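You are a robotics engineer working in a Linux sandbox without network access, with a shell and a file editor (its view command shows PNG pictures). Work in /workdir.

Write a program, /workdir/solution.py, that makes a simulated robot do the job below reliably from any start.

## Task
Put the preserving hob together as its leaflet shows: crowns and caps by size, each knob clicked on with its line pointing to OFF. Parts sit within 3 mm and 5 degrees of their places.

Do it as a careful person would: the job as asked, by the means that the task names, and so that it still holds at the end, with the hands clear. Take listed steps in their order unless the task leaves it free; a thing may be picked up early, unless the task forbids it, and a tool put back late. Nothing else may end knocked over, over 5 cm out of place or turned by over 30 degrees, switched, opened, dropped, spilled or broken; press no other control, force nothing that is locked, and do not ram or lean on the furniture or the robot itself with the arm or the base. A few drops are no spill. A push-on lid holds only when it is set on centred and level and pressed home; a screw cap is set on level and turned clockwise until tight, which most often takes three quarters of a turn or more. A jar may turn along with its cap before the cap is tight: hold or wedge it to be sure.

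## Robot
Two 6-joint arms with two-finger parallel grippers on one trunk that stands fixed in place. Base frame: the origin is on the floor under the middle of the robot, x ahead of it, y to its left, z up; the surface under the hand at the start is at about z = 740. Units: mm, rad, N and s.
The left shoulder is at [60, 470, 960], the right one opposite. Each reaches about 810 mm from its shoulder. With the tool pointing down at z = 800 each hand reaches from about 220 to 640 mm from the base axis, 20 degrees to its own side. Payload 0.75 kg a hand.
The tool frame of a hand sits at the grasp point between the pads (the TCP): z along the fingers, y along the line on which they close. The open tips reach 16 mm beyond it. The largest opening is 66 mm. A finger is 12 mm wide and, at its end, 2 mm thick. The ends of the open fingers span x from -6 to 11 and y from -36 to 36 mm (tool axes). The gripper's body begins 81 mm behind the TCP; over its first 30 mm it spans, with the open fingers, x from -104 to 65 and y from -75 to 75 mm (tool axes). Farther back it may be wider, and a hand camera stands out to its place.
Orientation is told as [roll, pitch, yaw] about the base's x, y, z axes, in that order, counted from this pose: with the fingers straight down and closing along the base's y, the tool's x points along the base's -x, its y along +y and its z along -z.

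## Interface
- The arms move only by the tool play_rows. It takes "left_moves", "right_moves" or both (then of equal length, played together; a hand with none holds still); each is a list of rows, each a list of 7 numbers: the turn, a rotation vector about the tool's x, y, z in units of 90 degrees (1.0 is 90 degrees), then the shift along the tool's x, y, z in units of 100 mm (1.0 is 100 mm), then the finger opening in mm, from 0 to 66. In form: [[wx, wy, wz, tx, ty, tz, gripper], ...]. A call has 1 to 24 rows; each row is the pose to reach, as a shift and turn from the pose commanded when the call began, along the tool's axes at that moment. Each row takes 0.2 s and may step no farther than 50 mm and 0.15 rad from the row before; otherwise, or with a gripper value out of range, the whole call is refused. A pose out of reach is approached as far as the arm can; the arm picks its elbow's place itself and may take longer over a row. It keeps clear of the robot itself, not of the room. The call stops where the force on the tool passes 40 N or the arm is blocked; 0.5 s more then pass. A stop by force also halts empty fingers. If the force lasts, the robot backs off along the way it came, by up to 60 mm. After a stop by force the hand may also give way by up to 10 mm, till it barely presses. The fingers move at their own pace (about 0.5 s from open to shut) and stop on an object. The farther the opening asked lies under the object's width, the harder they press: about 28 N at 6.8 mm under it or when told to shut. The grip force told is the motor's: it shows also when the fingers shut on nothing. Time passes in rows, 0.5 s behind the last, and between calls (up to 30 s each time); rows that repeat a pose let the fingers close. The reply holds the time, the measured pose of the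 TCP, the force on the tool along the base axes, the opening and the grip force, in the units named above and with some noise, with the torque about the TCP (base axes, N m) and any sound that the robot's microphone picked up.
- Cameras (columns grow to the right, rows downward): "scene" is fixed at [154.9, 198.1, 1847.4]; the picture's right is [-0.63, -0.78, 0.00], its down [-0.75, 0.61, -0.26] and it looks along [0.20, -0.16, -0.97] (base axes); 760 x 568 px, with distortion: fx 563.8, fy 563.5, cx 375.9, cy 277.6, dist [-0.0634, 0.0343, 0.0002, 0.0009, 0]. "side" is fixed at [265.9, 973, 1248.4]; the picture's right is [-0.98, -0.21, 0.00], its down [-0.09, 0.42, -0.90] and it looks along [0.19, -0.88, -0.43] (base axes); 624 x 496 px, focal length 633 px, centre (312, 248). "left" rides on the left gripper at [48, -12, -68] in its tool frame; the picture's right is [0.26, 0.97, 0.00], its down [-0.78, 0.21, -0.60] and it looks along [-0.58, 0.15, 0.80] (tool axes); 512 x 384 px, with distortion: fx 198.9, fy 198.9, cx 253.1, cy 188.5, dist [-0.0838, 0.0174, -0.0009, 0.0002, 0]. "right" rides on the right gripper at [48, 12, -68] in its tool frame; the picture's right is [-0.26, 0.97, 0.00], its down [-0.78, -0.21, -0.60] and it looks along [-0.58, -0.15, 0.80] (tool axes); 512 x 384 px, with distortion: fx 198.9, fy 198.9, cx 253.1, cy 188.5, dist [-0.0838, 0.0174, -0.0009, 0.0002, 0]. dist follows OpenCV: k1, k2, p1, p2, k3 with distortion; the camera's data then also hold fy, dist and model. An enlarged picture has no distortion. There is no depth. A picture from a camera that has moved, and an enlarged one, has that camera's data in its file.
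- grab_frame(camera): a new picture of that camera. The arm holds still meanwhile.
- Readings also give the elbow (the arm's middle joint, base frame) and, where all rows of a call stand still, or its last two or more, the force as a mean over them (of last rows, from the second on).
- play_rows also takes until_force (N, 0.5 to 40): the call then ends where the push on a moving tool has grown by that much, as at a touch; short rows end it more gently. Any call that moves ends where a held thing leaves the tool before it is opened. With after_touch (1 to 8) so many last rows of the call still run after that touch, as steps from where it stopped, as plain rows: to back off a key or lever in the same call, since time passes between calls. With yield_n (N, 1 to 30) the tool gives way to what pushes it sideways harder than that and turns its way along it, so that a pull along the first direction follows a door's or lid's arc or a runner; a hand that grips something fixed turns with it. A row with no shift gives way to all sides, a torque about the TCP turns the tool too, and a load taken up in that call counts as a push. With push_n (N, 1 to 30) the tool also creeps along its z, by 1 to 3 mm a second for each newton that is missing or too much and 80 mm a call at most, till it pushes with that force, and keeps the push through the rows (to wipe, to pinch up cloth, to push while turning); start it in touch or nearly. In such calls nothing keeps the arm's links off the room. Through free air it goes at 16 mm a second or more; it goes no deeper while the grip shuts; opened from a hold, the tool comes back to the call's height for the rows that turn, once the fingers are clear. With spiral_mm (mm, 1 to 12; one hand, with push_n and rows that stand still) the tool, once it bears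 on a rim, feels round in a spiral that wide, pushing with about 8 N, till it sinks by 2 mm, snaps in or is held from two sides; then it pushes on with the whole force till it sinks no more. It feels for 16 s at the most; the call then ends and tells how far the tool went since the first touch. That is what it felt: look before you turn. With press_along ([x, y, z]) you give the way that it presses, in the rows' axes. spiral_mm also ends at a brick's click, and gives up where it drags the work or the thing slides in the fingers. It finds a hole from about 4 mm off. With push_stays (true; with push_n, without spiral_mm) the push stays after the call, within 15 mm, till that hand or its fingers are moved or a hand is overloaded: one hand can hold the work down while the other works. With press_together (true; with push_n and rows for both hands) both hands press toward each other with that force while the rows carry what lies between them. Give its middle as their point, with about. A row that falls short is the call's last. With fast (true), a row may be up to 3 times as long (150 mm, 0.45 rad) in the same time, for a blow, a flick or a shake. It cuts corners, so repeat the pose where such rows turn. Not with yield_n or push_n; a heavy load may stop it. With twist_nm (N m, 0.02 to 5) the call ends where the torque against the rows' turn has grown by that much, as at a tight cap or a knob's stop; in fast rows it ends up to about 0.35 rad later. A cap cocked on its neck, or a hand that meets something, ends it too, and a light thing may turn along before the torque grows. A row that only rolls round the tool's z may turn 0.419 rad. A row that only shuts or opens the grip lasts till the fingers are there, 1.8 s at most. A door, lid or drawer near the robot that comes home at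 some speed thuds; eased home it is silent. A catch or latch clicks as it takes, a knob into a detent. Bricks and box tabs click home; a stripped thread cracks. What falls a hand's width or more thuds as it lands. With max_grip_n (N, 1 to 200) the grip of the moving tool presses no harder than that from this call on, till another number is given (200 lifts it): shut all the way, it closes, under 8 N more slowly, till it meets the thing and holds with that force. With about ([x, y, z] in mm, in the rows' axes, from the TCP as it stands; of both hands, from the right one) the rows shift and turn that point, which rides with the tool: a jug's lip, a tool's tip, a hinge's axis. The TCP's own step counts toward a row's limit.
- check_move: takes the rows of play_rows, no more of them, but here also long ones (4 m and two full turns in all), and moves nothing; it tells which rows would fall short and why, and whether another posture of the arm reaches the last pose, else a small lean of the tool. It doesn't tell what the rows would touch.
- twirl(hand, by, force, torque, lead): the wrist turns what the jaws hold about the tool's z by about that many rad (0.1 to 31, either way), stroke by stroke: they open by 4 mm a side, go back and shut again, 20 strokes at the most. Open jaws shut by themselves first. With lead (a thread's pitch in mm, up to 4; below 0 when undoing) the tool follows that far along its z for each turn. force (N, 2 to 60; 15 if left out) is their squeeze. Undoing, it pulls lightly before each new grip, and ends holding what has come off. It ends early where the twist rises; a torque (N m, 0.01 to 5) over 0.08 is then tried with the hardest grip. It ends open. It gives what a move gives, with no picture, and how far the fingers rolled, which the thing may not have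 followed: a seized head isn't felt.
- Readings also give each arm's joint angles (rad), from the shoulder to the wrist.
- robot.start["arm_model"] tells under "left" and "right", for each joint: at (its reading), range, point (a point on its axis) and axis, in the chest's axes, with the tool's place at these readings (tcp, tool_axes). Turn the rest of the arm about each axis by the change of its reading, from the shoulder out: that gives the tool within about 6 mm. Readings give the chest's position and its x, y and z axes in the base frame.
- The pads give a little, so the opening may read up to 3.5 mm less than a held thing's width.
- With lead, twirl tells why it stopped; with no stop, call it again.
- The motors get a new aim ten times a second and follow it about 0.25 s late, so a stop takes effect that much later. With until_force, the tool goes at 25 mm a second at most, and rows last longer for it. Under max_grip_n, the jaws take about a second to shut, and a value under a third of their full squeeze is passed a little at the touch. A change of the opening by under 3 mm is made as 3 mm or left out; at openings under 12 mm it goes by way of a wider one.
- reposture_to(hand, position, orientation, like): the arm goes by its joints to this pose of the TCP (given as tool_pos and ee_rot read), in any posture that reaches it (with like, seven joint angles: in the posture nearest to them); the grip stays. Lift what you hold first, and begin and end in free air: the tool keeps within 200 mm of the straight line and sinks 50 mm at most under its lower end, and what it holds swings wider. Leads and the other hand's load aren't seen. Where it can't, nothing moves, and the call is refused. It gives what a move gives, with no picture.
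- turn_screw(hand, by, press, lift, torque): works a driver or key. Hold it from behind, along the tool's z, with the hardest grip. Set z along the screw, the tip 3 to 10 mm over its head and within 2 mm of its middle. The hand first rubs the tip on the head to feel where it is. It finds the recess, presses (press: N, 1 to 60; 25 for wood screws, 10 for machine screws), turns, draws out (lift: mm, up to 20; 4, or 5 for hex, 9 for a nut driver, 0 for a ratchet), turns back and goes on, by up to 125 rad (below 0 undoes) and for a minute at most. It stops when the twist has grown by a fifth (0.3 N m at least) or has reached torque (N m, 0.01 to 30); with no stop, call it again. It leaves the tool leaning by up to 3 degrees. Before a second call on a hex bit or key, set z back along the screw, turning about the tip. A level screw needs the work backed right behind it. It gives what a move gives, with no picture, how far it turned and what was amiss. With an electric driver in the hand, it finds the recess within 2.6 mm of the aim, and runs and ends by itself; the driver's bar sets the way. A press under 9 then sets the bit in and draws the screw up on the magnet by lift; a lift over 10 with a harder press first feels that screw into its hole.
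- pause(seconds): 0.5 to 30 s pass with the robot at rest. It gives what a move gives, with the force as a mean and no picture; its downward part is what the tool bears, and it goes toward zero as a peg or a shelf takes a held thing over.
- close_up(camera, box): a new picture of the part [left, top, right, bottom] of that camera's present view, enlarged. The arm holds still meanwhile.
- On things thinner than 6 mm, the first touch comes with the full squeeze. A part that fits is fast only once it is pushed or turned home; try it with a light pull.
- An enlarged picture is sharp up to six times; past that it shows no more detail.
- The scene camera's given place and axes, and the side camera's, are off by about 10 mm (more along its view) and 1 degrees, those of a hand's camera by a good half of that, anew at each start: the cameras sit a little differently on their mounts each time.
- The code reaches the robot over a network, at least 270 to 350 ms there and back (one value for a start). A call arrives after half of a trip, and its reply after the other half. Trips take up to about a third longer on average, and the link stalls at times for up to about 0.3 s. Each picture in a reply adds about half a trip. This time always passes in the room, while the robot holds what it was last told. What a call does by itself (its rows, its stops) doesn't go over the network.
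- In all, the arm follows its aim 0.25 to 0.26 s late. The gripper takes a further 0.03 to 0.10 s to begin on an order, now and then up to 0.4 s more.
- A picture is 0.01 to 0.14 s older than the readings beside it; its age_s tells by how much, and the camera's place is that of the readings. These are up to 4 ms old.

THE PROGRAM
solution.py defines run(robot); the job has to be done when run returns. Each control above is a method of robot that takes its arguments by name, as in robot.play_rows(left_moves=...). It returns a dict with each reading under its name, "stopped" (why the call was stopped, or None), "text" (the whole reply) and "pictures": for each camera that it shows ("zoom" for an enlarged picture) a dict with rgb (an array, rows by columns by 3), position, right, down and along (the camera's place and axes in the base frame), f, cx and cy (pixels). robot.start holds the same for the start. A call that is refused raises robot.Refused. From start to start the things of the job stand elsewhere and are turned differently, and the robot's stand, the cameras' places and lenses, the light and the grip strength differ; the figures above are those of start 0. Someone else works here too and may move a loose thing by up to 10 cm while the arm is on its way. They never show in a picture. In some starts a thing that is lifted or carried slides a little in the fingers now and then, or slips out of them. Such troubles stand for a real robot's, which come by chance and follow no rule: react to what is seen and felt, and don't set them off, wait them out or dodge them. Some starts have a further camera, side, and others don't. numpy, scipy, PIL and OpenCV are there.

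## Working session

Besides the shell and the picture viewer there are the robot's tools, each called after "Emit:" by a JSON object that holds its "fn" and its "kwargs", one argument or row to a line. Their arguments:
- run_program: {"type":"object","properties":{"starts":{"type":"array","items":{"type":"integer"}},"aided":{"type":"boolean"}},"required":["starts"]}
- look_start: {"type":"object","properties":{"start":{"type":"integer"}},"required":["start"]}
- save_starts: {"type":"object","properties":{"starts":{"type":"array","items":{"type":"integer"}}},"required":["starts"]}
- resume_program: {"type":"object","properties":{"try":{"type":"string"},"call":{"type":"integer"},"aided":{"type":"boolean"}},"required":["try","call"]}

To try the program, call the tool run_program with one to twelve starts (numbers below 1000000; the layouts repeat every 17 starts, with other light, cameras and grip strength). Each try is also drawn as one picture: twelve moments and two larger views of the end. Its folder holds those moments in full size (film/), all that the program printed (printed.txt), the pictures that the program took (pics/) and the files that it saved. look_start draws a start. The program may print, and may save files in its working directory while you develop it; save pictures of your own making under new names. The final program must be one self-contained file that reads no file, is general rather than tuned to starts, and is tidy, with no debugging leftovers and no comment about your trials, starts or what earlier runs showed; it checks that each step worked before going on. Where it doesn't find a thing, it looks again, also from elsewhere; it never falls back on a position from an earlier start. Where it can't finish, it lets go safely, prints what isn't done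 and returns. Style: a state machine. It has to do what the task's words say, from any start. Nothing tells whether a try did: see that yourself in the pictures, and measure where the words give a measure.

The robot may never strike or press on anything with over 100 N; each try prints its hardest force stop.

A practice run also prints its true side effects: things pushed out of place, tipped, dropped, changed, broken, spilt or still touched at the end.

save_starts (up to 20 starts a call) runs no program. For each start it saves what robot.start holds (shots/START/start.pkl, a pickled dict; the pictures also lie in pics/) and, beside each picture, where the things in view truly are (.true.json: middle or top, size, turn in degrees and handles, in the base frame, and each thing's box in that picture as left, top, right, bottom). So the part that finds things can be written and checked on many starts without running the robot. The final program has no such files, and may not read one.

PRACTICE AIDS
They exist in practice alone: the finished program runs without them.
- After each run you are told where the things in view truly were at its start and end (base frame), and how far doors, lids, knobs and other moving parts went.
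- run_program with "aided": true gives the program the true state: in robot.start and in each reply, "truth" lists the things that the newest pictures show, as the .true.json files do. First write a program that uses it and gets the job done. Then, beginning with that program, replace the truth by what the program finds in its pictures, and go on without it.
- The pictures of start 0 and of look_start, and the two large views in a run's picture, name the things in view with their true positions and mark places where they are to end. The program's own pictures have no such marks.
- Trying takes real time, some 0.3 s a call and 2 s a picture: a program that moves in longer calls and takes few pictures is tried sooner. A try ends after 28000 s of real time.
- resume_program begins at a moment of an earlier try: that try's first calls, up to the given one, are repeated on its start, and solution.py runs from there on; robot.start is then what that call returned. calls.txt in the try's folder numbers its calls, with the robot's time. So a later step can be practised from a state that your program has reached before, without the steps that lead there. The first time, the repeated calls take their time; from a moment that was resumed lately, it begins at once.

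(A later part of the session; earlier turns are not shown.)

```bash
cd /workdir; cat src/g_plan.py src/h_look.py
```

```text
# ---------------------------------------------------------------- what stands where, and planning

ROBOT_PRISMS = [prism(-50, 0, (250, 700), top=95)] + [prism(*s[:2], radius=110, top=300) for s in SHOULDERS.values()]
TABLE_PRISM = (0, 0, 0, 2000, 2000, 0, TABLE)
WIDE, NARROW = 16., 9.                                   # how much wider than a part the fingers come and go


@dataclass(eq=False)
class Grasp:
    """The hand's pose on a part."""
    T: np.ndarray
    grip: Grip


@dataclass(eq=False)
class Part:
    kind: Kind
    T: np.ndarray
    seat: int = None        # the seat that it has been put on
    relays: int = 0         # how often it has been set down on the way
    move: 'Move' = None     # the move that put it on its seat


@dataclass(eq=False)
class Move:
    """One pick and place; source and target are poses of the part. Without a seat the target is on the table."""
    cost: float
    part: Part
    side: str
    grasp: Grasp
    source: np.ndarray
    target: np.ndarray
    seat: int = None

    def opening(self, spare):
        return min(OPEN, self.grasp.grip.width + spare)


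def hand_model():
    """Points on the outside of the shut hand, and the way each moves as the hand opens."""
    sections = [finger_corners(back) for back in (0, 3, 6, 10, 14, 19, 24, 30, 37, 45, 54, 64, 75)]
    finger = np.vstack([np.vstack([c, (c[0] + c[2]) / 2, (c[1] + c[3]) / 2, (c[2] + c[3]) / 2]) for c in sections])
    finger[:, 1] = np.minimum(finger[:, 1], 28)
    body = np.vstack([block((-30, 0, 30), np.linspace(-75, 75, 11), (-97,)),
                      block((36, 48, 60), (-28, -14, 0, 14, 28), (-72, -95)),
                      block((-110, -70), (-35, 0, 35), (-115,)),
                      block((-45, 45), (-45, 45), (-130, -215))])
    ways = np.repeat([(0, .5, 0), (0, -.5, 0), (0, 0, 0)], [len(finger), len(finger), len(body)], axis=0)
    return np.vstack([finger, finger * (1, -1, 1), body]), ways


HAND_POINTS, HAND_WAYS = hand_model()


def hand_points(opening):
    return HAND_POINTS + np.multiply.outer(opening, HAND_WAYS)


def part_points(kind):
    """Points on the outside of a part."""
    if kind is SUPPORT:
        side = np.vstack([block((55,), np.linspace(-55, 55, 15), (0,)), block((20, 55), (0,), (kind.height,))])
        return np.vstack(carry(turns(4), side))
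    return lathe([(kind.radius, 0), (kind.radius / 2, 0), (kind.radius, kind.height)], sides=16)


def top_of(kind, T):
    return carry(T, part_points(kind))[:, 2].max()


def clearance(points, prisms, far=30.):
    """Least distance of each set of points (..., n, 3) from the prisms, up to `far`."""
    least = np.full(points.shape[:-1], far)
    low, high = points.reshape(-1, 3).min(0) - far, points.reshape(-1, 3).max(0) + far
    for x, y, yaw, half_x, half_y, radius, top in prisms:
        size = np.hypot(half_x, half_y) + radius
        if top < low[2] or not (low[0] - size < x < high[0] + size and low[1] - size < y < high[1] + size):
            continue
        near = points[..., 2] < top + far
        dx, dy, dz = (points[near] - (x, y, top)).T
        u, v = abs(dx * np.cos(yaw) + dy * np.sin(yaw)) - half_x, abs(dy * np.cos(yaw) - dx * np.sin(yaw)) - half_y
        aside = np.hypot(np.maximum(u, 0), np.maximum(v, 0)) - radius
        least[near] = np.minimum(least[near], np.hypot(np.maximum(aside, 0), np.maximum(dz, 0)))
    return least.min(-1)


def grasps_on(kind):
    """The ways to hold a part; the fingertips reach a little past the contacts."""
    return [Grasp(pose(grip.point, (np.radians(grip.roll), 0, 0))
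                  @ hand_pose((0, 0, 0), np.radians(yaw), np.radians(tilt)) @ pose(3 * UP), grip)
            for grip in kind.grips for yaw in grip.yaws for tilt in grip.tilts]


def obstacle(part):
    """The prisms that a part takes up, and their frame."""
    if lean(part.T) < .15:
        return part.kind.prisms, part.T
    points = carry(part.T, part_points(part.kind))
    middle = points.mean(0) * (1, 1, 0)
    return [prism(radius=np.linalg.norm((points - middle)[:, :2], axis=1).max(), top=points[:, 2].max())], pose(middle)


class World:
    """The hob, the parts, and the moves that the arms can make among them."""

    def __init__(self, arms, hob, leaflet, front):
        self.arms, self.hob, self.leaflet, self.front = arms, hob, leaflet, front
        self.parts = []
        self.phantoms = []      # parts that were looked for from near by and were not there

    def seat_pose(self, kind, seat):
        return self.hob @ pose(kind.seats[seat])

    def free_seats(self, kind):
        taken = [part.seat for part in self.parts if part.kind is kind]
        return [seat for seat in range(len(kind.seats)) if seat not in taken]

    def loose(self):
        return [part for part in self.parts if part.seat is None]

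    def missing(self):
        """The kinds of which not all parts are known."""
        return [kind for kind in KINDS if sum(part.kind is kind for part in self.parts) < len(kind.seats)]

    def over_hob(self, T):
        return (abs((inv(self.hob) @ T)[:2, 3]) < (100, 195)).all()

    def astray(self, part):
        """Whether a loose part is anything but upright on the table."""
        return lean(part.T) > .15 or self.over_hob(part.T)

    def admit(self, parts):
        """Add the parts, the first ones first, as far as they are missing and their place is not taken."""
        for part in parts:
            others = self.loose() + [other for other in self.phantoms if other.kind is part.kind]
            if part.kind in self.missing() and all(apart(part.T, other.T) > 20 for other in others):
                self.parts.append(part)

    def prisms(self, without=None):
        """All obstacles, the table first."""
        groups = [(ROBOT_PRISMS, pose(TABLE * UP)), (HOB_PRISMS, self.hob), (LEAFLET_PRISMS, self.leaflet)]
        groups += [obstacle(part) for part in self.parts if part is not without]
        return np.array([TABLE_PRISM] + [
            (*carry(T, [(x, y, 0)])[0, :2], heading(T), half_x, half_y, radius, T[2, 3] + top)
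            for prisms, T in groups for x, y, half_x, half_y, radius, top in prisms])

    def floor(self, point, without=None):
        """The height of whatever is below a point."""
        return max(row[-1] for row in self.prisms(without) if clearance(np.array([[*point[:2], 0]]), [row]) < 1)

    def things(self, near, without=None):
        """The parts about a pose, as things that block the view."""
        return [(part.kind.shape, part.T) for part in self.parts if part is not without and apart(part.T, near) < 260]

    def blockers(self, near, without=None):
        return self.things(near, without) + [(HOB, self.hob)]

    def strain(self, side, hands, rise):
        """How awkward each of the hand poses is for the arm; infinite if it cannot take it and rise from it."""
        calibration = self.arms[side].calibration
        _, shoulder, elbow, forearm, pitch, roll = calibration.joints(hands).T
        _, _, raised_elbow, _, _, raised_roll = calibration.joints(pose(rise * UP) @ hands).T
        able = ((shoulder < -.2) & (elbow > .45) & (raised_elbow > .33) & (elbow < 2.3) & (abs(forearm) < 1.7)
                & (pitch > .35) & (pitch < 2.05) & (abs(roll) < 2.85)
                & (abs(roll + (raised_roll - roll) * 150 / rise) < 2.95))
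        strain = ((lean(hands @ DOWN) / .55) ** 2 + .12 * roll ** 2 + .3 * forearm ** 2
                  + 25 * np.maximum(.75 - elbow, 0) ** 2 + 3 * np.maximum(.7 - pitch, 0))
        return np.where(able, strain, np.inf)

    def options(self, side, kind, poses, grasps, prisms, spare):
        """For each grasp, the least cost of having it on the part at one of these poses, and that pose."""
        hands = poses[None] @ np.array([grasp.T for grasp in grasps])[:, None]
        cost = np.where((lean(hands @ DOWN) < .92) & (abs(hands[..., 2, 1]) < .22), 0., np.inf)
        able = np.isfinite(cost)
        if able.any():
            cost[able] = self.strain(side, hands[able], 60 if kind is SUPPORT else 35)
        able = np.isfinite(cost)
        if able.any():
            openings = np.minimum([grasp.grip.width + spare for grasp in grasps], OPEN)[able.nonzero()[0]]
            room = clearance(carry(hands[able], hand_points(openings)), prisms)
            cost[able] += np.where(room > 1.5, 4 * np.exp(-room / 3.5), np.inf)
        return cost.min(1) + [grasp.grip.price / 2 for grasp in grasps], poses[cost.argmin(1)]

    def seatings(self, kind, seats, grasps, prisms):
        """The options for each arm at each seat."""
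        barred = np.array([0 if grasp.grip.final else np.inf for grasp in grasps])
        raised, found = pose(kind.let_go * UP), {}
        for side in self.arms:
            for seat in seats:
                poses = raised @ self.seat_pose(kind, seat) @ turns(kind.symmetry)
                costs, best = self.options(side, kind, poses, grasps, prisms, NARROW)
                found[side, seat] = costs + barred, inv(raised) @ best
        return found

    def spots(self, kind, lying, prisms):
        """Free poses on the table between the arms where a part can be set down, with their costs."""
        rest = pose((-kind.height / 2, 0, kind.radius)) @ spin(1, np.pi / 2) if lying else np.eye(4)
        yaws = np.radians(np.arange(0, 90, 15) if kind is SUPPORT else np.arange(0, 360, 30))
        yaws = yaws if lying or kind.symmetry else yaws[:1]
        places = block(np.arange(-self.front, -100., 12.), np.arange(-420., 421., 12.), (0,))
        poses = (self.hob @ pose(places)[:, None] @ spin(2, yaws)).reshape(-1, 4, 4)
        poses = poses[abs(poses[:, 1, 3]) < 230]
        inside = block(*[np.linspace(-.5, .5, 5) * kind.radius] * 2, (0,))
        points = carry(poses @ rest, np.vstack([part_points(kind), inside]))
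        edge = carry(inv(self.hob), points)[..., 0].min(1) + self.front
        room = np.minimum(clearance(points, prisms[1:], 45.), edge - (0 if kind is SUPPORT else 30 if lying else 15))
        poses, room = poses[room > 6], room[room > 6]
        cost = 3 * np.exp(-room / 12)
        reach = np.max([apart(poses, pose(shoulder)) for shoulder in SHOULDERS.values()], axis=0)
        chosen = []
        for i in np.argsort(cost + np.maximum(reach - 540, 0) / 100):
            turned = abs(wrap(heading(poses[i]) - heading(poses[chosen])))
            if ((apart(poses[i], poses[chosen]) > 45) | (turned > .2)).all():
                chosen.append(i)
                if len(chosen) == (48 if len(yaws) > 1 else 10):
                    break
        return zip(poses[chosen] @ rest, cost[chosen])

    def plan(self, part, holding=None, direct=True):
        """The best next move that brings a part to a free seat, directly or by way of the table; None if none does.

        With `holding`, the part is in the hand already, as that move has it."""
        kind, prisms, every = part.kind, self.prisms(part), grasps_on(part.kind)
        seats = self.free_seats(kind) or [part.seat]
        ends = self.seatings(kind, seats, every, prisms)
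        if holding:
            grasps, picks = [holding.grasp], {holding.side: (np.zeros(1), holding.source[None])}
        else:
            grasps, poses = every, part.T @ turns(kind.symmetry)
            picks = {side: self.options(side, kind, poses, every, prisms, WIDE) for side in self.arms}

        def leg(side, end, seat=None, extra=0.):
            costs = picks[side][0] + end[0] + extra
            g = costs.argmin()
            return Move(costs[g], part, side, grasps[g], picks[side][1][g], end[1][g], seat)

        firsts = self.seatings(kind, seats, grasps, prisms) if holding else ends
        moves = [leg(side, end, seat) for (side, seat), end in firsts.items() if direct and side in picks]
        toll = 2.5 + 6 * part.relays
        for lying in (False, True)[:1 + (lean(part.T) > 1 and kind is not SUPPORT)]:
            if min((move.cost for move in moves), default=np.inf) < toll + 1:
                break
            for spot, cost in self.spots(kind, lying, prisms):
                poses = spot @ turns(0 if lying else kind.symmetry)
                there = {side: self.options(side, kind, poses, every, prisms, WIDE) for side in self.arms}
                onward = min((there[side][0] + end[0]).min() for (side, _), end in ends.items())
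                onward = min(onward, 40) if lying and lean(part.T) > 1.9 else onward
                for side in picks:
                    end = self.options(side, kind, poses, grasps, prisms, WIDE) if holding else there[side]
                    moves.append(leg(side, end, extra=toll + cost + onward))
        return min((move for move in moves if np.isfinite(move.cost)), key=lambda move: move.cost, default=None)

    def best_move(self, parts):
        return min(filter(None, map(self.plan, parts)), key=lambda move: move.cost, default=None)

    def make_room(self, stuck):
        """A move that sets aside the nearest part of a later step, for parts that cannot be reached or seated."""
        def distance(part):
            return min(0 if self.over_hob(part.T) and part.seat is None else apart(part.T, other.T) for other in stuck)

        later = [part for part in self.parts if stuck and KINDS.index(part.kind) > KINDS.index(stuck[0].kind)]
        near = [part for part in later if distance(part) < part.kind.radius + 70 and part.relays < 2
                and (part.seat is None or part.kind is not KNOB)]
        return next(filter(None, (self.plan(part, direct=False) for part in sorted(near, key=distance))), None)

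    def route(self, side, start, end, points, prisms, margin):
        """The lowest way from over the start to over the end on which the points pass clear of everything."""
        for z in max(start[2, 3], end[2, 3]) + np.arange(0., 170., 10.):
            path = self.arms[side].sweep(*(pose((z - T[2, 3]) * UP) @ T for T in (start, end)))
            if clearance(carry(path, points), prisms, margin + 1).min() > margin:
                break
        return path


# ---------------------------------------------------------------- what the hand cameras see

SIGHTS = [((-130, 200, 150), -50, 10), ((-60, 330, 150), -90, 0), ((20, 230, 140), -130, 0),
          ((-20, 110, 130), -40, 30), ((-130, 60, 130), 0, 15), ((-150, -20, 130), 40, 0)]


def sight_poses(side, hob):
    """Hand poses, high over the table, from which the camera sees the hob from several sides."""
    s = np.sign(SHOULDERS[side][1])
    return [hob @ hand_pose((x, s * y, z), s * np.radians(yaw), np.radians(tilt)) for (x, y, z), yaw, tilt in SIGHTS]


def search_poses(side):
    """Hand poses from which the camera sees the arm's half of the table from close above."""
    shoulder = SHOULDERS[side]
    bearings = np.sign(shoulder[1]) * np.radians([15, -20, -55])
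    return [hand_pose((*(shoulder[:2] + radius * np.array([np.cos(bearing), np.sin(bearing)])), TABLE + 200),
                      bearing, np.radians(tilt))
            for radius, tilt, way in ((330, -12, 1), (500, 0, -1)) for bearing in bearings[::way]]


def calibrate_arm(arm, views, hob):
    """Set the camera's mount and the arm's calibration from views of the hob. True if enough of them fit."""
    arm.mount, share = fit_mount([view.picture for view in views], arm.side, arm.width())
    rough = Calibration(arm.side)
    arm.calibration = rough
    for old in views:
        view = arm.view(old.picture, old.q)
        shifts = [(0, 0), (30, 0), (-30, 0), (0, 30), (0, -30)][:1 if len(rough.sightings) > 2 else 5]
        fit = max((Fit([view], HOB, hob, np.r_[[15] * 3, [.06] * 3], (30, 20, 10, 5, 2.5, 1.2), view.hand,
                       begin=pose((x, y, 0)) @ hob) for x, y in shifts), key=lambda fit: fit.count)
        if fit.count > 60 and fit.share > .55:
            rough.learn(view.q, hob @ inv(fit.T) @ view.hand, fit.info)
    fine = Calibration(arm.side)
    for old in views:
        view = arm.view(old.picture, old.q)
        fit = Fit([view], HOB, hob, np.r_[[4] * 3, [.02] * 3], (6, 3, 1.5, 1), view.hand)
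        if fit.count > 60 and fit.share > .55:
            fine.learn(view.q, hob @ inv(fit.T) @ view.hand, fit.info)
    arm.calibration = fine
    return share > .5 and len(fine.sightings) >= 4


def extent(kind):
    """Corners of a box round a part."""
    r = 55 if kind is SUPPORT else kind.radius + 6
    return block((-r, r), (-r, r), (0, kind.height))


def turned_like(kind, T, other):
    """The pose T of a part, told with that one of its equal turns which is nearest to another pose."""
    m = inv(T) @ other
    angle = np.arctan2(m[1, 0] - m[0, 1], m[0, 0] + m[1, 1])
    return T @ spin(2, angle - (wrap(angle, 2 * np.pi / kind.symmetry) if kind.symmetry else 0))


def alike(a, b):
    """Whether two poses of a part are so close that one plan does for both."""
    change = twist(inv(a) @ b)
    return np.linalg.norm(change[:3]) < 10 and np.linalg.norm(change[3:]) < .15


def see_part(arm, world, part, guess, doubt, tilt):
    """Fit a part that is within about `doubt` mm and `tilt` rad of the guess, or else lies in any way near it.

    Gives the fit and the views."""
    kind, things, whole = part.kind, world.blockers(guess, part), arm.look()
    spread = np.r_[doubt, doubt, doubt / 2, tilt, tilt, .1 * bool(kind.symmetry)]
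    fit = Fit([whole], kind.shape, guess, spread, (2 * doubt, doubt, 2, 1), blockers=things)
    close = arm.look_closer(whole, carry(fit.T, extent(kind)))
    fit = Fit([close], kind.shape, guess, spread, (2, 1, .6), blockers=things, begin=fit.T)
    if fit.share < .65:
        found = find_fallen(whole, kind, whole.project(carry(guess, [kind.height / 2 * UP])[0]), 30, world, part).T
        found = turned_like(kind, found, guess)
        if not alike(found, guess):
            guess, spread = found, np.r_[3, 3, 3, .1, .1, .1 * bool(kind.symmetry)]
        closer = arm.look_closer(whole, carry(found, extent(kind)))
        other = Fit([closer], kind.shape, guess, spread, (3, 2, 1, .6), blockers=things, begin=found)
        if other.share > fit.share + .1:
            fit, close = other, closer
    if kind is TUBE and lean(fit.T) > 1:
        end_for_end = fit.T @ pose(kind.height * UP, (np.pi, 0, 0))
        fit = max(fit, Fit([close], kind.shape, end_for_end, spread, (3, 2, 1, .6), blockers=things), key=Fit.merit)
    if kind is KNOB and lean(fit.T) < 1:
        fit.T = knob_turn(close, fit.T, 2)
    return fit, [whole, close]


def see_held(arm, kind, held, things=()):
    """The pose in the hand of a part that was last known at `held`, with the fit and the views."""
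    def best(view, begins, spans):
        fits = [Fit([view], kind.shape, view.hand @ held, np.r_[3, 1, 3, .04, .2, .04], spans, view.hand, things,
                    view.hand @ begin) for begin in begins]
        fit = max(fits, key=Fit.merit)
        return inv(view.hand) @ fit.T, fit

    whole = arm.look()
    rough, fit = best(whole, spin(1, [0, .15, -.15]) @ held, (6, 4, 2, 1))
    if fit.share < .6:
        rough, fit = best(whole, [rough, *spin(1, [.35, -.35, .6, -.6, .9, -.9]) @ held], (6, 4, 2, 1))
    close = arm.look_closer(whole, carry(whole.hand @ rough, extent(kind)))
    return *best(close, [rough, held], (3, 2, 1, .6)), [whole, close]


def see_hob(arm, views, hob, things):
    """Where the hob is for this arm in its present posture; the arm's calibration learns from it."""
    view = views[-1]
    fit = Fit(views, HOB, hob, np.r_[[2.5] * 3, [.01] * 3], (5, 2.5, 1.2, .7), view.hand, things)
    if fit.count < 40 or fit.share < .4:
        return None
    arm.calibration.learn(view.q, hob @ inv(fit.T) @ view.hand, fit.info)
    return arm.calibration.hand(view.q) @ inv(view.hand) @ fit.T
```

```bash
cd /workdir; cat src/j_job.py; cat dev/dbg.py dev/drops.py dev/build.py
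```

```text
# ---------------------------------------------------------------- the job

MOST_SETBACKS = 25      # in the whole job
MOST_TRIES = 4          # at placing a part without gripping it anew


class Job:
    """A state machine: each state is a method that does its step, checks it and returns the next state."""

    def __init__(self, robot):
        self.robot = robot
        self.arms = {side: Arm(robot, side) for side in SHOULDERS}
        self.scene = SceneCamera(robot)
        self.world = None
        self.top = None             # the newest view from above
        self.before = None          # the last one in which no part was missing or astray
        self.step = STEPS[0]        # the step of the leaflet that is in hand
        self.doubted = []           # seated parts that need a closer look
        self.searched = False       # whether the hand cameras have looked for what is missing
        self.move = None
        self.held = None            # the part's pose in the hand
        self.aim = None             # the move's target as the moving arm sees it
        self.tries = self.setbacks = 0

    def run(self):
        state = self.start
        while state:
            try:
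                state = state()
            except self.robot.Refused:
                state = self.setback(self.let_go if self.move else self.start)

    # ---- helpers

    @property
    def arm(self):
        return self.arms[self.move.side]

    @property
    def kind(self):
        return self.move.part.kind

    def setback(self, state):
        self.setbacks += 1
        return state if self.setbacks < MOST_SETBACKS else self.give_up

    def travel(self, arm, end, step=42.):
        """Take a hand, with what it holds, up, across and down to a pose."""
        points, carried, margin = hand_points(max(arm.width(), arm.opening)), None, 16
        if self.held is not None:
            points = np.vstack([points, carry(self.held, part_points(self.kind))])
            carried, margin = self.move.part, 16 + 10 * self.tries
        if not arm.synced:
            arm.sync()
        path = self.world.route(arm.side, arm.hand(), end, points, self.world.prisms(carried), margin)
        if path[0, 2, 3] - arm.hand()[2, 3] > 3 and not arm.shift(path[0], step):
            return False
        return arm.follow(path, step) and (path[-1, 2, 3] - end[2, 3] < 3 or arm.shift(end, step))

    def park(self, but=None):
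        for arm in self.arms.values():
            for _ in range(3):
                if arm is not but and apart(arm.hand(), arm.parking()) > 30:
                    self.travel(arm, arm.parking())

    def above(self, T, margin):
        """The hand's pose that has the fingertips by a margin higher than the part at T, ready to grasp it."""
        hand = T @ self.move.grasp.T
        return pose((top_of(self.kind, T) + margin - hand[2, 3]) * UP) @ hand

    def over(self, height, aside=(0, 0)):
        """The hand's pose that has the held part at a height over its target."""
        hand = pose((*aside, height)) @ self.aim @ inv(self.held)
        return self.arm.within_reach(hand, self.held[:3, 3])

    def height(self):
        """Of the held part over its target."""
        return (self.arm.hand() @ self.held - self.aim)[2, 3]

    def holding(self):
        return self.arm.opening == 0 and -5 < self.arm.width() - self.move.grasp.grip.width < 2.5

    def pivoted(self):
        """Whether the part has turned in the hand since the move was planned."""
        return np.linalg.norm(twist(self.held @ self.move.grasp.T)[3:]) > .1

    def look_at_held(self):
        """Bring the part's pose in the hand up to date, as far as it can be seen. Gives the fit and the views."""
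        held, fit, views = see_held(self.arm, self.kind, self.held, self.world.blockers(self.arm.hand(), self.move.part))
        if fit.share > .5:
            self.held = held
        return fit, views

    def measure(self, fit, views):
        """Find the target in the views; gives the pose of the fitted part in the target's frame."""
        move, world = self.move, self.world
        on_hand = inv(views[-1].hand) @ fit.T
        hob = see_hob(self.arm, views, world.hob, world.things(move.target, move.part) + [(self.kind.shape, fit.T)])
        self.aim = move.target if hob is None else hob @ inv(world.hob) @ move.target
        return inv(self.aim) @ self.arm.calibration.hand(views[-1].q) @ on_hand

    def sink(self, start, floor, aside=(0, 0)):
        """Lower the held part step by step until it is at the floor's height or rests on something."""
        goal = start
        while goal > floor - 3:
            goal = max(min(goal, self.height()) - 7, floor - 3)
            if not self.arm.shift(self.over(goal, aside), 4, free=False):
                return False
            if self.height() > max(goal + 3.5, floor + 4):
                break
        return True

    # ---- getting ready

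    def start(self):
        """Take both arms out of the scene camera's sight."""
        for arm in self.arms.values():
            arm.sync()
            if not arm.swing(arm.parking()):
                return self.setback(self.start)
        return self.find_hob

    def find_hob(self):
        hob = self.scene.calibrate()
        if hob is None:
            return self.setback(self.find_hob)
        top = self.scene.overview()
        self.world = World(self.arms, hob, find_leaflet(top, hob), table_front(top, hob))
        return self.calibrate

    def calibrate(self):
        """Let each hand camera see the hob from several sides, to learn where the hands truly are."""
        for arm in self.arms.values():
            views = []
            for end in sight_poses(arm.side, self.world.hob):
                arm.swing(pose(-5 * (self.setbacks % 4) * UP) @ end)
                views.append(arm.look())
            done = calibrate_arm(arm, views, self.world.hob)
            arm.swing(arm.parking())
            if not done:
                return self.setback(self.calibrate)
        return self.survey

    # ---- keeping track of the parts

    def survey(self):
        """Find the loose parts anew with the scene camera."""
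        self.park()
        world, self.top = self.world, self.scene.overview()
        known, world.parts = world.loose(), [part for part in world.parts if part.seat is not None]
        world.admit(standing_parts(self.top, world))
        for part in world.loose():
            part.relays = max([other.relays for other in known if apart(other.T, part.T) < 20], default=0)
        world.admit(known)
        if world.missing() and self.before:
            world.admit(fallen_parts(self.top, self.before, world))
        if not world.missing():
            self.searched = False
            self.before = self.before if any(map(world.astray, world.loose())) and self.before else self.top
        return self.choose

    def search(self):
        """Look for missing parts from close above with the hand cameras."""
        world, self.searched = self.world, True
        for arm in self.arms.values():
            self.park(but=arm)
            arm.opening = OPEN
            for end in search_poses(arm.side):
                if world.missing() and self.travel(arm, end):
                    whole = arm.look()
                    top = from_above([arm.look_closer(whole, whole.on_plane([(20, 0), (490, 280)], TABLE))])
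                    world.admit(standing_parts(top, world))
        world.phantoms = []
        return self.survey

    def choose(self):
        """Pick the easiest move of the leaflet's present step; a part that has been moved before goes first."""
        world = self.world
        step = next((step for step in STEPS if any(world.free_seats(kind) for kind in step)), None)
        if step is not self.step:
            self.step = step
            return self.verify
        if step is None:
            return None
        if world.missing() and not self.searched:
            return self.search
        due = [part for part in world.loose() if part.kind in step]
        begun = [part for part in due if part.relays or world.astray(part)]
        self.move = world.best_move(begun) or world.best_move(due) or world.make_room(due)
        if self.move is None:
            self.searched, self.setbacks = False, self.setbacks + 4
            return self.setback(self.survey)
        self.tries = 0
        return self.approach

    def verify(self):
        """Between the steps, see that all seated parts that show from above are still in place."""
        seated = [part for part in self.world.parts if part.seat is not None]
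        covered = lambda part: part.kind in [TUBE] + CROWNS and any(
            apart(other.T, part.T) < 10 and other.T[2, 3] > part.T[2, 3] for other in seated)
        self.doubted = [part for part in seated if not covered(part) and not stands_there(self.top, part, self.world)]
        return self.review

    def review(self):
        """Take a hand camera to the next seated part that is in doubt."""
        if not self.doubted:
            self.park()
            return self.choose
        self.move = self.doubted.pop().move
        self.park(but=self.arm)
        self.aim = self.move.target
        hand = self.aim @ self.move.grasp.T
        self.travel(self.arm, pose((TABLE + DECK + SUPPORT.height + 22 - hand[2, 3]) * UP) @ hand)
        return self.inspect

    # ---- moving one part

    def approach(self):
        """Bring the open hand over the part and find it from there, twice."""
        move, arm, world = self.move, self.arm, self.world
        self.park(but=arm)
        arm.opening = move.opening(WIDE)
        tilt = .01 if lean(move.source) < .03 else .08
        for margin, doubt in ((48, 6), (20, 3)):
            if not (self.travel(arm, self.above(move.source, margin)) if doubt > 3
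                    else arm.shift(self.above(move.source, margin))):
                return self.setback(self.survey)
            fit, _ = see_part(arm, world, move.part, move.source, doubt, tilt)
            if fit.share < .5:
                world.parts.remove(move.part)
                world.phantoms.append(move.part)
                return self.setback(self.survey)
            if not alike(move.source, fit.T):
                move.part.T = fit.T
                return self.setback(self.choose)
            move.source = fit.T
        return self.grasp

    def grasp(self):
        """Go down round the part, shut the fingers, lift it and see how it sits in them."""
        move, arm = self.move, self.arm
        hand = move.source @ move.grasp.T
        if not (arm.settle(self.above(move.source, 6), (1.3, 1.3, 3, .02), 5) and arm.shift(hand, 10, free=False)):
            return self.setback(self.let_go)
        if arm.hand()[2, 3] - hand[2, 3] > 6 or not arm.settle(hand, (1.4, 1.4, 1.6, .03), 4):
            return self.setback(self.let_go)
        held = inv(arm.hand()) @ move.source
        self.held = pose((0, -carry(held, [move.grasp.grip.point])[0, 1], 0)) @ held
        arm.grip(0)
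        arm.heard = ''
        if not self.holding():
            return self.setback(self.let_go)
        if not arm.shift(pose((30 if self.kind is SUPPORT else 20) * UP) @ hand, 10):
            return self.mishap
        self.look_at_held()
        return self.transport

    def transport(self):
        if self.pivoted():
            return self.replan
        self.aim = self.move.target
        return self.align if self.travel(self.arm, self.over(self.kind.depth + 16), 32) else self.mishap

    def replan(self):
        """Choose the target anew for the part as it now sits in the hand; after too many tries, on the table."""
        move = self.move
        move.grasp = Grasp(inv(self.held), move.grasp.grip)
        other = self.world.plan(move.part, holding=move, direct=self.tries < MOST_TRIES)
        if other is None:
            move.target, move.seat = move.source, None
        self.move = other or move
        return self.transport

    def align(self):
        """Over the target, see both the part in the hand and the hob."""
        self.measure(*self.look_at_held())
        return self.replan if self.pivoted() else self.lower

    def lower(self):
        """Let the part sink onto its target; where it catches on a rim, lift it a little and try again."""
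        arm, seated = self.arm, self.move.seat is not None
        depth, floor = (self.kind.depth, self.kind.let_go) if seated else (0, 0)
        rim = depth
        for hop in range(5):
            aside = .5 * (hop > 1) * np.array([np.cos(2.1 * hop), np.sin(2.1 * hop)])
            if not (arm.shift(self.over(rim + (6 if hop else 9)), 10)
                    and arm.settle(self.over(rim + 3.5, aside), (.8, .8, 1.5, .015), 3, self.held[:3, 3])
                    and self.sink(rim + 2, floor, aside) and self.holding()):
                return self.mishap
            if self.height() < floor + (4.2 if seated else 8):
                return self.check if seated else self.release
            rim = min(depth, self.height())
        return self.back_off

    def check(self):
        """Before letting go, see that the part is in its seat."""
        held = self.held
        fit, views = self.look_at_held()
        off = self.measure(fit, views)
        middle = carry(off, [self.kind.height / 2 * UP])[0]
        if fit.share > .6 and (np.linalg.norm(middle[:2]) > 3.5 or off[2, 3] > self.kind.let_go + 4.5):
            return self.back_off
        self.held = held
        return self.press if self.kind is KNOB else self.release

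    def press(self):
        """Push the knob down until it clicks."""
        arm = self.arm
        for depth in np.arange(10, 60, 4):
            if arm.clicked() or arm.push() > 33 or not arm.shift(self.over(-depth), 5, free=False):
                break
        arm.relax()
        return self.release if arm.clicked() else self.tug

    def tug(self):
        """Without a click, a light pull tells whether the knob is fast."""
        height = self.height()
        if not (self.arm.shift(self.over(height + 8), 4, free=False) and self.holding()):
            return self.mishap
        if self.height() > height + 3.5:
            return self.back_off
        self.arm.relax()
        return self.release

    def release(self):
        move, part = self.move, self.move.part
        self.arm.grip(move.opening(NARROW))
        self.held = None
        part.T, part.seat, part.move = move.target, move.seat, move
        part.relays += move.seat is None
        self.arm.shift(pose((self.above(self.aim, 18) - self.arm.hand())[2, 3] * UP) @ self.arm.hand(), 15)
        return self.survey if move.seat is None else self.inspect

    def inspect(self):
        """With the hand clear, measure how the part sits; one that is amiss counts as loose again."""
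        part, world = self.move.part, self.world
        self.arm.grip(OPEN)
        fit, views = see_part(self.arm, world, part, self.aim, 3, .04)
        off = self.measure(fit, views)
        turned = abs(wrap(heading(off), 2 * np.pi / part.kind.symmetry)) if part.kind.symmetry else 0
        tilted = lean(off) > (.03 if part.kind is SUPPORT else .075)
        if fit.share < .5:
            world.parts.remove(part)
            return self.setback(self.survey)
        if part.seat is None or np.linalg.norm(off[:2, 3]) > 2.7 or abs(off[2, 3] - .5) > 2.2 or tilted or turned > .07:
            part.T, part.seat = self.move.target @ off, None
            return self.setback(self.choose)
        return self.review if self.doubted else self.survey

    # ---- when a step has not worked

    def back_off(self):
        """Lift the part off its target for another try."""
        self.arm.shift(self.over(self.kind.depth + 14), 10)
        return self.retry(self.align) if self.holding() else self.mishap

    def mishap(self):
        """A move was stopped or blocked: go on if the part is still in the hand."""
        if not self.holding():
            return self.setback(self.let_go)
        self.arm.shift(pose(20 * UP) @ self.arm.hand(), 10)
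        self.look_at_held()
        return self.retry(self.transport)

    def retry(self, state):
        self.tries += 1
        if self.tries > MOST_TRIES + 2:
            return self.setback(self.let_go)
        return self.setback(self.replan) if self.tries == MOST_TRIES else state

    def free_hand(self):
        """Set down whatever the hand holds, right where it is, open the fingers and rise."""
        arm = self.arm
        if self.held is not None and self.holding():
            self.aim = arm.hand() @ self.held
            self.sink(0, TABLE - carry(self.aim, part_points(self.kind))[:, 2].min())
        if self.held is not None and self.move.part in self.world.parts:
            self.world.parts.remove(self.move.part)
        self.held = None
        arm.grip(self.move.opening(WIDE))
        arm.shift(pose(35 * UP) @ arm.hand(), 15)

    def let_go(self):
        self.free_hand()
        return self.survey

    def give_up(self):
        try:
            if self.move:
                self.free_hand()
                self.park()
        except self.robot.Refused:
            print('The arms could not be taken clear.')
        for kind in KINDS:
            count = len(self.world.free_seats(kind) if self.world else kind.seats)
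            if count:
                print(f'Not done: {count} x {kind.name} not in place.')


def run(robot):
    Job(robot).run()
import pickle as _pk, time as _tm
np.set_printoptions(suppress=True,linewidth=220,precision=1)
_LOG=None
def say(*a):
    print(*a,file=_LOG,flush=True)
def six(T): return twist(T)*[1,1,1,57.3,57.3,57.3]
class _Proxy:
    def __init__(s,r): s._r=r; s.start=r.start; s.Refused=r.Refused; s.n=0; s.clock=0; s.truth=r.start.get('truth'); s.truths=[(0,s.truth)]
    def __getattr__(s,name):
        f=getattr(s._r,name)
        def call(**k):
            r=f(**k); s.n+=1; s.clock=r.get('clock',s.clock)
            for p in (r.get('pictures') or {}).values(): p['index']=s.n+1
            if r.get('truth'): s.truth=r['truth']; s.truths.append((s.n,s.truth))
            if r.get('stopped'): say('    STOP',s.n,name,r['stopped'])
            snd=[l for l in r.get('text','').split('\n') if 'sound' in l.lower() or 'click' in l.lower() or 'thud' in l.lower() or 'hear' in l.lower()]
            if snd: say('    SOUND',s.n,snd)
            if name=='play_rows' and len(k)>1: say('    OPT',{a:b for a,b in k.items() if 'moves' not in a},' | '.join(l for l in r['text'].split('\n') if not l.startswith(('left_','right_','chest','clock')))[:400])
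            return r
        return call
_WORLDS=[];_FITS=[];_MOVES=[];_STATE=[None]
def _record(tag,fit,shape_name,extra=''):
    rec=dict(tag=tag,shape=shape_name,T=fit.T,good=fit.good,n=_R.n,views=[(v.picture['index'],v.T,getattr(v,'hand',None),v.project(carry(fit.T,p)).astype(np.float32)) for v,p,*_ in fit.matches])
    _FITS.append(rec); say(f'    {tag} #{len(_FITS)-1} pic{rec["views"][-1][0]} {shape_name} share {fit.share:.2f} n {fit.count} x {fit.x*[1,1,1,57.3,57.3,57.3]} doubt {fit.doubt*[1,1,1,57.3,57.3,57.3]} {extra}')
_last=[None]
_Fit=Fit
class Fit(_Fit):
    def __init__(s,*a,**k): _Fit.__init__(s,*a,**k); _last[0]=s
def _wrap(name,after):
    f=globals()[name]
    def g(*a,**k):
        r=f(*a,**k); after(r,*a,**k); return r
    globals()[name]=g
_wrap('see_part',lambda r,arm,world,part,*a,**k:_record('stand',r[0],part.kind.name,f'lean {np.degrees(lean(r[0].T)):.1f}'))
_wrap('find_fallen',lambda r,view,kind,px,reach,*a,**k:say('    fallen?',kind.name,np.array(px),round(reach),f'share {r.share:.2f} n {r.count} at {r.T[:3,3]} lean {np.degrees(lean(r.T)):.0f}'))
_wrap('stands_there',lambda r,top,part,*a,**k:say('    stands',part.kind.name,part.seat,r,f'share {_last[0].share:.2f} x {_last[0].x*[1,1,1,57.3,57.3,57.3]}'))
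_wrap('see_held',lambda r,arm,kind,held,*a,**k:_record('held',r[1],kind.name,f'w {arm.width()} lean {np.degrees(lean(r[1].T)):.1f}'))
_wrap('see_hob',lambda r,arm,views,hob,*a,**k:_record('hob',_last[0],'hob','' if r is None else six(inv(hob)@r)))
_wrap('calibrate_arm',lambda r,arm,*a:say('    calib',arm.side,r,len(arm.calibration.sightings),six(arm.mount@inv(MOUNTS[arm.side])),np.abs(arm.calibration.values/Calibration.SPREAD).max().round(1)))
_meas=Job.measure
def _m(s,fit,views):
    r=_meas(s,fit,views); say('    OFF',six(r),_truth(s)); return r
Job.measure=_m
_sync=Arm.sync
def _s(s):
    h=s.hand(); d=s.droop.copy(); _sync(s); say('      sync',s.side,_R.n,s.synced,s.hand()[:3,3]-h[:3,3],d*1000)
Arm.sync=_s
_follow=Arm.follow
def _f(s,path,*a,**k):
    h0=s.hand(); q0=s.angles(s.reading()); r=_follow(s,path,*a,**k); h=s.hand()
    _MOVES.append(dict(n=_R.n,side=s.side,q0=q0,q=s.angles(s.reading()),cmd=s.angles(s.command),want=s.calibration.joints(path[-1:])[0],trend=s.trend.copy(),free=k.get('free',True),w=s.width(),state=_STATE[0],F=s.reply[s.side+'_wrist_force'],joints=s.reply[s.side+'_joint angles']))
    say(f'      mv {_R.n} d {path[-1][:3,3]-h0[:3,3]} miss {np.r_[h[:3,3]-path[-1][:3,3],six(h@inv(path[-1]))[3:]]} F {np.array(s.reply[s.side+"_wrist_force"])} w {s.width()}', (f'h {_JOB.height():.1f} '+_truth(_JOB)[5:]) if _STATE[0][0] in('lower','press') else ''); return r
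Arm.follow=_f
_NAMES={'mixer tube':TUBE,'pan support':SUPPORT,'hob knob':KNOB}
for _s,_a,_b in zip(BURNERS,CROWNS,CAPS): _NAMES[_s+' burner crown']=_a; _NAMES[_s+' burner cap']=_b
def _truth(job):
    if not _R.truth or job.move is None: return ''
    hob=[t for t in _R.start['truth'] if t['name']=='preserving hob']
    if not hob: return ''
    c=np.r_[np.array(hob[0]['centre'][:2])+[0,10],TABLE]; m=job.move; l=carry(inv(job.world.hob),[m.target[:3,3]])[0]
    ts=[t for t in _R.truth if _NAMES.get(t['name']) is m.part.kind]
    if not ts: return 'no truth'
    t=min(ts,key=lambda t:np.linalg.norm(np.array(t['centre'][:2])-c[:2]-l[:2]))
    return f"TRUTH off {np.r_[t['centre'][:2],t['foot_top_z'][0]]-c-l} tilt {t['tilt']} yaw {t['yaw']}"
def run(robot):
    global _LOG,_R,_JOB
    _LOG=open('log.txt','w'); _R=_Proxy(robot); _JOB=job=Job(_R); state=job.start; t0=_tm.time(); _sb=0
    try:
        while state:
            name=state.__name__; m=job.move; _STATE[0]=(name,m and m.part.kind.name,job.held is not None)
            say(f'[{_R.n} {_R.clock:.0f}s {_tm.time()-t0:.0f}r] {name}', f'{m.part.kind.name} {m.side} tilt {np.degrees(lean(m.source@m.grasp.T@DOWN)):.0f} from {m.source[:3,3]} to {m.target[:3,3]} seat {m.seat} cost {m.cost:.1f}' if name=='approach' else '')
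            if name=='choose': w=job.world; _WORLDS.append(dict(n=_R.n,hob=w.hob,leaflet=w.leaflet,front=w.front,parts=[(KINDS.index(p.kind),p.T,p.seat,p.relays) for p in w.parts],cal={k:a.calibration.values.copy() for k,a in job.arms.items()}))
            try: state=state()
            except robot.Refused as e:
                say('    REFUSED',e); state=job.setback(job.let_go if job.move else job.start)
            if globals().get('HOOK'): state=HOOK(job,name,state)
            if name=='survey': say('    loose',len([p for p in job.world.parts if p.seat is None]),'seated',len([p for p in job.world.parts if p.seat is not None]))
            if name in('inspect',): say('   ',_truth(job))
            if job.setbacks>_sb: _sb=job.setbacks; say('    SETBACK',_sb,'in',name,'->',state and state.__name__); print('setback',name,m and m.part.kind.name,_R.n)
    finally:
        _pk.dump(dict(fits=_FITS,moves=_MOVES,truths=_R.truths,hob=job.world and job.world.hob,worlds=_WORLDS),open('dbg.pkl','wb'))
        print('time',_R.clock,round(_tm.time()-t0),'setbacks',job.setbacks)
MOST_SETBACKS=80
_rng=np.random.default_rng(int(_tm.time()*1000)%100000)
_dropped={}
def HOOK(job,name,state):
    if name=='grasp' and state==job.transport:
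        k=job.kind.name.split()[-1]
        if _dropped.get(k,0)<2 and _rng.random()<.6 and job.move.part.relays==0:
            _dropped[k]=_dropped.get(k,0)+1
            arm=job.arm; up=_rng.uniform(5,35); tilt=_rng.uniform(-.5,.5)*(k!='support')
            say('    HARNESS drop',k,round(up),round(tilt,2))
            arm.shift(pose(up*UP)@arm.hand()@spin(1,tilt),15)
            arm.grip(min(66,job.move.grasp.grip.width+12)); arm.shift(pose(25*UP)@arm.hand()); arm.grip(0)
            return job.mishap
    return state
import sys,glob
src=''.join(open(f).read() for f in sorted(glob.glob('/workdir/src/[a-z]_*.py')))
for f in sys.argv[1:]: src+='\n\n'+open('/workdir/dev/'+f).read()
open('/workdir/solution.py','w').write(src)
```

```bash
cd /workdir/dev; cat lg.sh ov.py pics.py replay.py sub.py lib.py; ls ../runs | tail -20; cat t20.py
```

```text
#!/bin/bash
# lg.sh run from to [mv]
awk -v a=$2 -v b=$3 '/^\[/{n=substr($1,2)+0} n>=a&&n<=b' /workdir/runs/$1/log.txt | if [ -z "$4" ]; then grep -v "^      mv\|hob #\|\] transport\|\] choose\|\] align\|\] let_go\|\] lower\|\] release\|\] check\|^    TRUTH"; else cat; fi | sed 's/ doubt \[[^]]*\]//; s/  */ /g; s/\[ /[/g' | cut -c1-190
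import sys,pickle,cv2,numpy as np,glob
from sheet import sheet
from pics import picture
run=glob.glob('/workdir/runs/'+sys.argv[1])[0]; F=pickle.load(open(run+'/dbg.pkl','rb'))['fits']; ims=[];lab=[]
for a in sys.argv[2:]:
    if a[0]=='p': ims.append(picture(run,int(a[1:]))['rgb']); lab.append(a); continue
    r=F[int(a)]; i=0
    for idx,T,hand,px in r['views']:
        im=picture(run,idx)['rgb']; im=(255*(im/255)**.7).astype(np.uint8).copy(); g=r['good'][i:i+len(px)]; i+=len(px)
        for u,ok in zip(px,g):
            if abs(u).max()<3000: cv2.circle(im,tuple(int(x) for x in u*16),18,(0,255,0) if ok else (255,0,255),-1,cv2.LINE_AA,4)
        ims.append(im); lab.append(f"{a} {r['tag']} p{idx}")
sheet(ims,'a',min(4,len(ims)),480,lab)
import glob,os,functools,json,cv2
@functools.cache
def table(run):
    files=sorted((f for f in glob.glob(run+'/pics/*.png') if not os.path.basename(f).startswith('000')),key=lambda f:int(os.path.basename(f).split('_')[0]))
    calls=[int(l.split()[0]) for l in open(run+'/calls.txt') if 'grab_frame' in l or 'close_up' in l]
    assert len(files)==len(calls),(len(files),len(calls))
    return {c+1:f for c,f in zip(calls,files)}
def picture(run,idx):
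    f=table(run)[idx]; d=json.load(open(f[:-4]+'.json')); d['rgb']=cv2.imread(f)[:,:,::-1]; return d
from lib import *
from pics import picture,table
class Replay:
    """robot stand-in that serves the pictures of a run from a call on"""
    def __init__(s,run,call=0):
        s.run='/workdir/runs/'+run; s.keys=[k for k in table(s.run) if k>call]
        s.start={'pictures':{'scene':loadpic(s.run+'/pics/000_scene')}}
    def seek(s,call): s.keys=[k for k in table(s.run) if k>call]
    def grab_frame(s,camera): return {'pictures':{camera:picture(s.run,s.keys.pop(0))}}
    def close_up(s,camera,box): return {'pictures':{'zoom':picture(s.run,s.keys.pop(0))}}
def scene_at(run,call):
    R=Replay(run); sc=SceneCamera(R); hob=sc.calibrate(); R.seek(call); return sc,hob,sc.overview()
def sub(f,a,b,n=1):
    f='/workdir/'+f; s=open(f).read(); assert s.count(a)==n,(f,a,s.count(a)); open(f,'w').write(s.replace(a,b))
def between(f,a,b,new):
    f='/workdir/'+f; s=open(f).read(); i=s.index(a); j=s.index(b,i) if b else len(s); open(f,'w').write(s[:i]+new+s[j:])
import glob,pickle,sys,json,time
for f in sorted(glob.glob('/workdir/src/[a-y]_*.py')): exec(compile(open(f).read(),f,'exec'),globals())
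from sheet import sheet
np.set_printoptions(suppress=True,linewidth=200,precision=2)
def reading(r,h):
    T=pose(r[h+'_tool_pos']); T[:3,:3]=Rotation.from_euler('xyz',r[h+'_ee_rot']).as_matrix()@np.diag([-1.,1,-1]); return T
def show(view,shape=None,T=None,fit=None,k=1,gamma=.7,blockers=(),im=None):
    if im is None: im=cv2.resize((255*(view.rgb/255)**gamma).astype(np.uint8),None,fx=k,fy=k,interpolation=cv2.INTER_CUBIC)
    def dots(px,col):
        for u in px:
            if abs(u).max()<3000: cv2.circle(im,tuple(int(x) for x in ((u+.5)*k-.5)*16),12,col,-1,cv2.LINE_AA,4)
    if fit is not None:
        i=0
        for v,p,n,q,f in fit.matches:
            g=fit.good[i:i+len(p)]; i+=len(p)
            if v is view: px=v.project(carry(fit.T,p)); dots(px[g],(0,255,0)); dots(px[~g],(255,0,255))
    if shape is not None: dots(view.project(carry(T,outline(view,shape,T,blockers)[0])),(0,255,255))
    return im
def loadpic(path):
    d=json.load(open(path+'.json')); d['rgb']=cv2.imread(path+'.png')[:,:,::-1]; return d
def loadrun(run): return pickle.load(open(f'/workdir/runs/{run}/log.pkl','rb'))
012_start2
012_start4
012_start5
012_start7
013_start10
013_start11
013_start13
013_start15
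013_start2
013_start4
013_start5
013_start7
014_start0
014_start1
014_start11
014_start2
014_start3
014_start4
014_start6
014_start7
from lib import *
import re
for d in sorted(glob.glob('/workdir/runs/'+sys.argv[1]+'_start*')):
    D=pickle.load(open(d+'/dbg.pkl','rb')); n=0; out=[]
    for l in open(d+'/log.txt'):
        if l[0]=='[': n=int(l[1:].split()[0]); name=l.split()[4:6] if 'approach' in l else name if 'name' in dir() else ''
        if 'HARNESS' in l or 'left the tool' in l:
            tr=[t for k,t in D['truths'] if n+10<k<n+24 and t]
            odd={(t['name'],t['tilt'],tuple(t['centre'])) for T in tr for t in T if t.get('tilt',0)>4 and t['name']!='preserving hob' and 'leaflet' not in t['name']}
            out.append(f"  {n} {' '.join(name)} {l.split()[3:] if 'HARN' in l else 'REAL'} {[o for o in odd if name[-1] in o[0] or name[0] in o[0]][:1]}")
    print(d[-8:]); print('\n'.join(out))
```

```bash
cd /workdir/dev; grep -n "HARNESS\|SETBACK" ../runs/014_start1/log.txt | head -60
```

```text
126:    HARNESS drop tube 33 -0.49
130:    SETBACK 1 in mishap -> let_go
234:    HARNESS drop crown 28 0.28
238:    SETBACK 2 in mishap -> let_go
356:    HARNESS drop crown 6 0.43
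360:    SETBACK 3 in mishap -> let_go
462:    HARNESS drop cap 27 -0.43
466:    SETBACK 4 in mishap -> let_go
589:    SETBACK 5 in back_off -> replan
725:    SETBACK 6 in back_off -> replan
866:    SETBACK 7 in back_off -> replan
1016:    SETBACK 8 in back_off -> replan
1159:    SETBACK 9 in back_off -> replan
1309:    SETBACK 10 in back_off -> replan
1451:    SETBACK 11 in back_off -> replan
1598:    SETBACK 12 in back_off -> replan
1737:    SETBACK 13 in back_off -> replan
1877:    SETBACK 14 in back_off -> replan
2024:    SETBACK 15 in back_off -> replan
2165:    SETBACK 16 in back_off -> replan
2312:    SETBACK 17 in back_off -> replan
2448:    SETBACK 18 in back_off -> replan
2591:    SETBACK 19 in back_off -> replan
2739:    SETBACK 20 in back_off -> replan
2890:    SETBACK 21 in back_off -> replan
3033:    SETBACK 22 in back_off -> replan
3179:    SETBACK 23 in back_off -> replan
3319:    SETBACK 24 in back_off -> replan
3461:    SETBACK 25 in back_off -> replan
3599:    SETBACK 26 in back_off -> replan
3740:    SETBACK 27 in back_off -> replan
3883:    SETBACK 28 in back_off -> replan
4025:    SETBACK 29 in back_off -> replan
4162:    SETBACK 30 in back_off -> replan
4305:    SETBACK 31 in back_off -> replan
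4444:    SETBACK 32 in back_off -> replan
4588:    SETBACK 33 in back_off -> replan
4724:    SETBACK 34 in back_off -> replan
4864:    SETBACK 35 in back_off -> replan
5006:    SETBACK 36 in back_off -> replan
5144:    SETBACK 37 in back_off -> replan
5284:    SETBACK 38 in back_off -> replan
5423:    SETBACK 39 in back_off -> replan
5561:    SETBACK 40 in back_off -> replan
5708:    SETBACK 41 in back_off -> replan
5858:    SETBACK 42 in back_off -> replan
5998:    SETBACK 43 in back_off -> replan
6146:    SETBACK 44 in back_off -> replan
6271:    SETBACK 45 in back_off -> replan
6411:    SETBACK 46 in back_off -> replan
6549:    SETBACK 47 in back_off -> replan
6694:    SETBACK 48 in back_off -> replan
6835:    SETBACK 49 in back_off -> replan
6971:    SETBACK 50 in back_off -> replan
7115:    SETBACK 51 in back_off -> replan
7257:    SETBACK 52 in back_off -> replan
7402:    SETBACK 53 in back_off -> replan
7547:    SETBACK 54 in back_off -> replan
7689:    SETBACK 55 in back_off -> replan
7835:    SETBACK 56 in back_off -> replan
```

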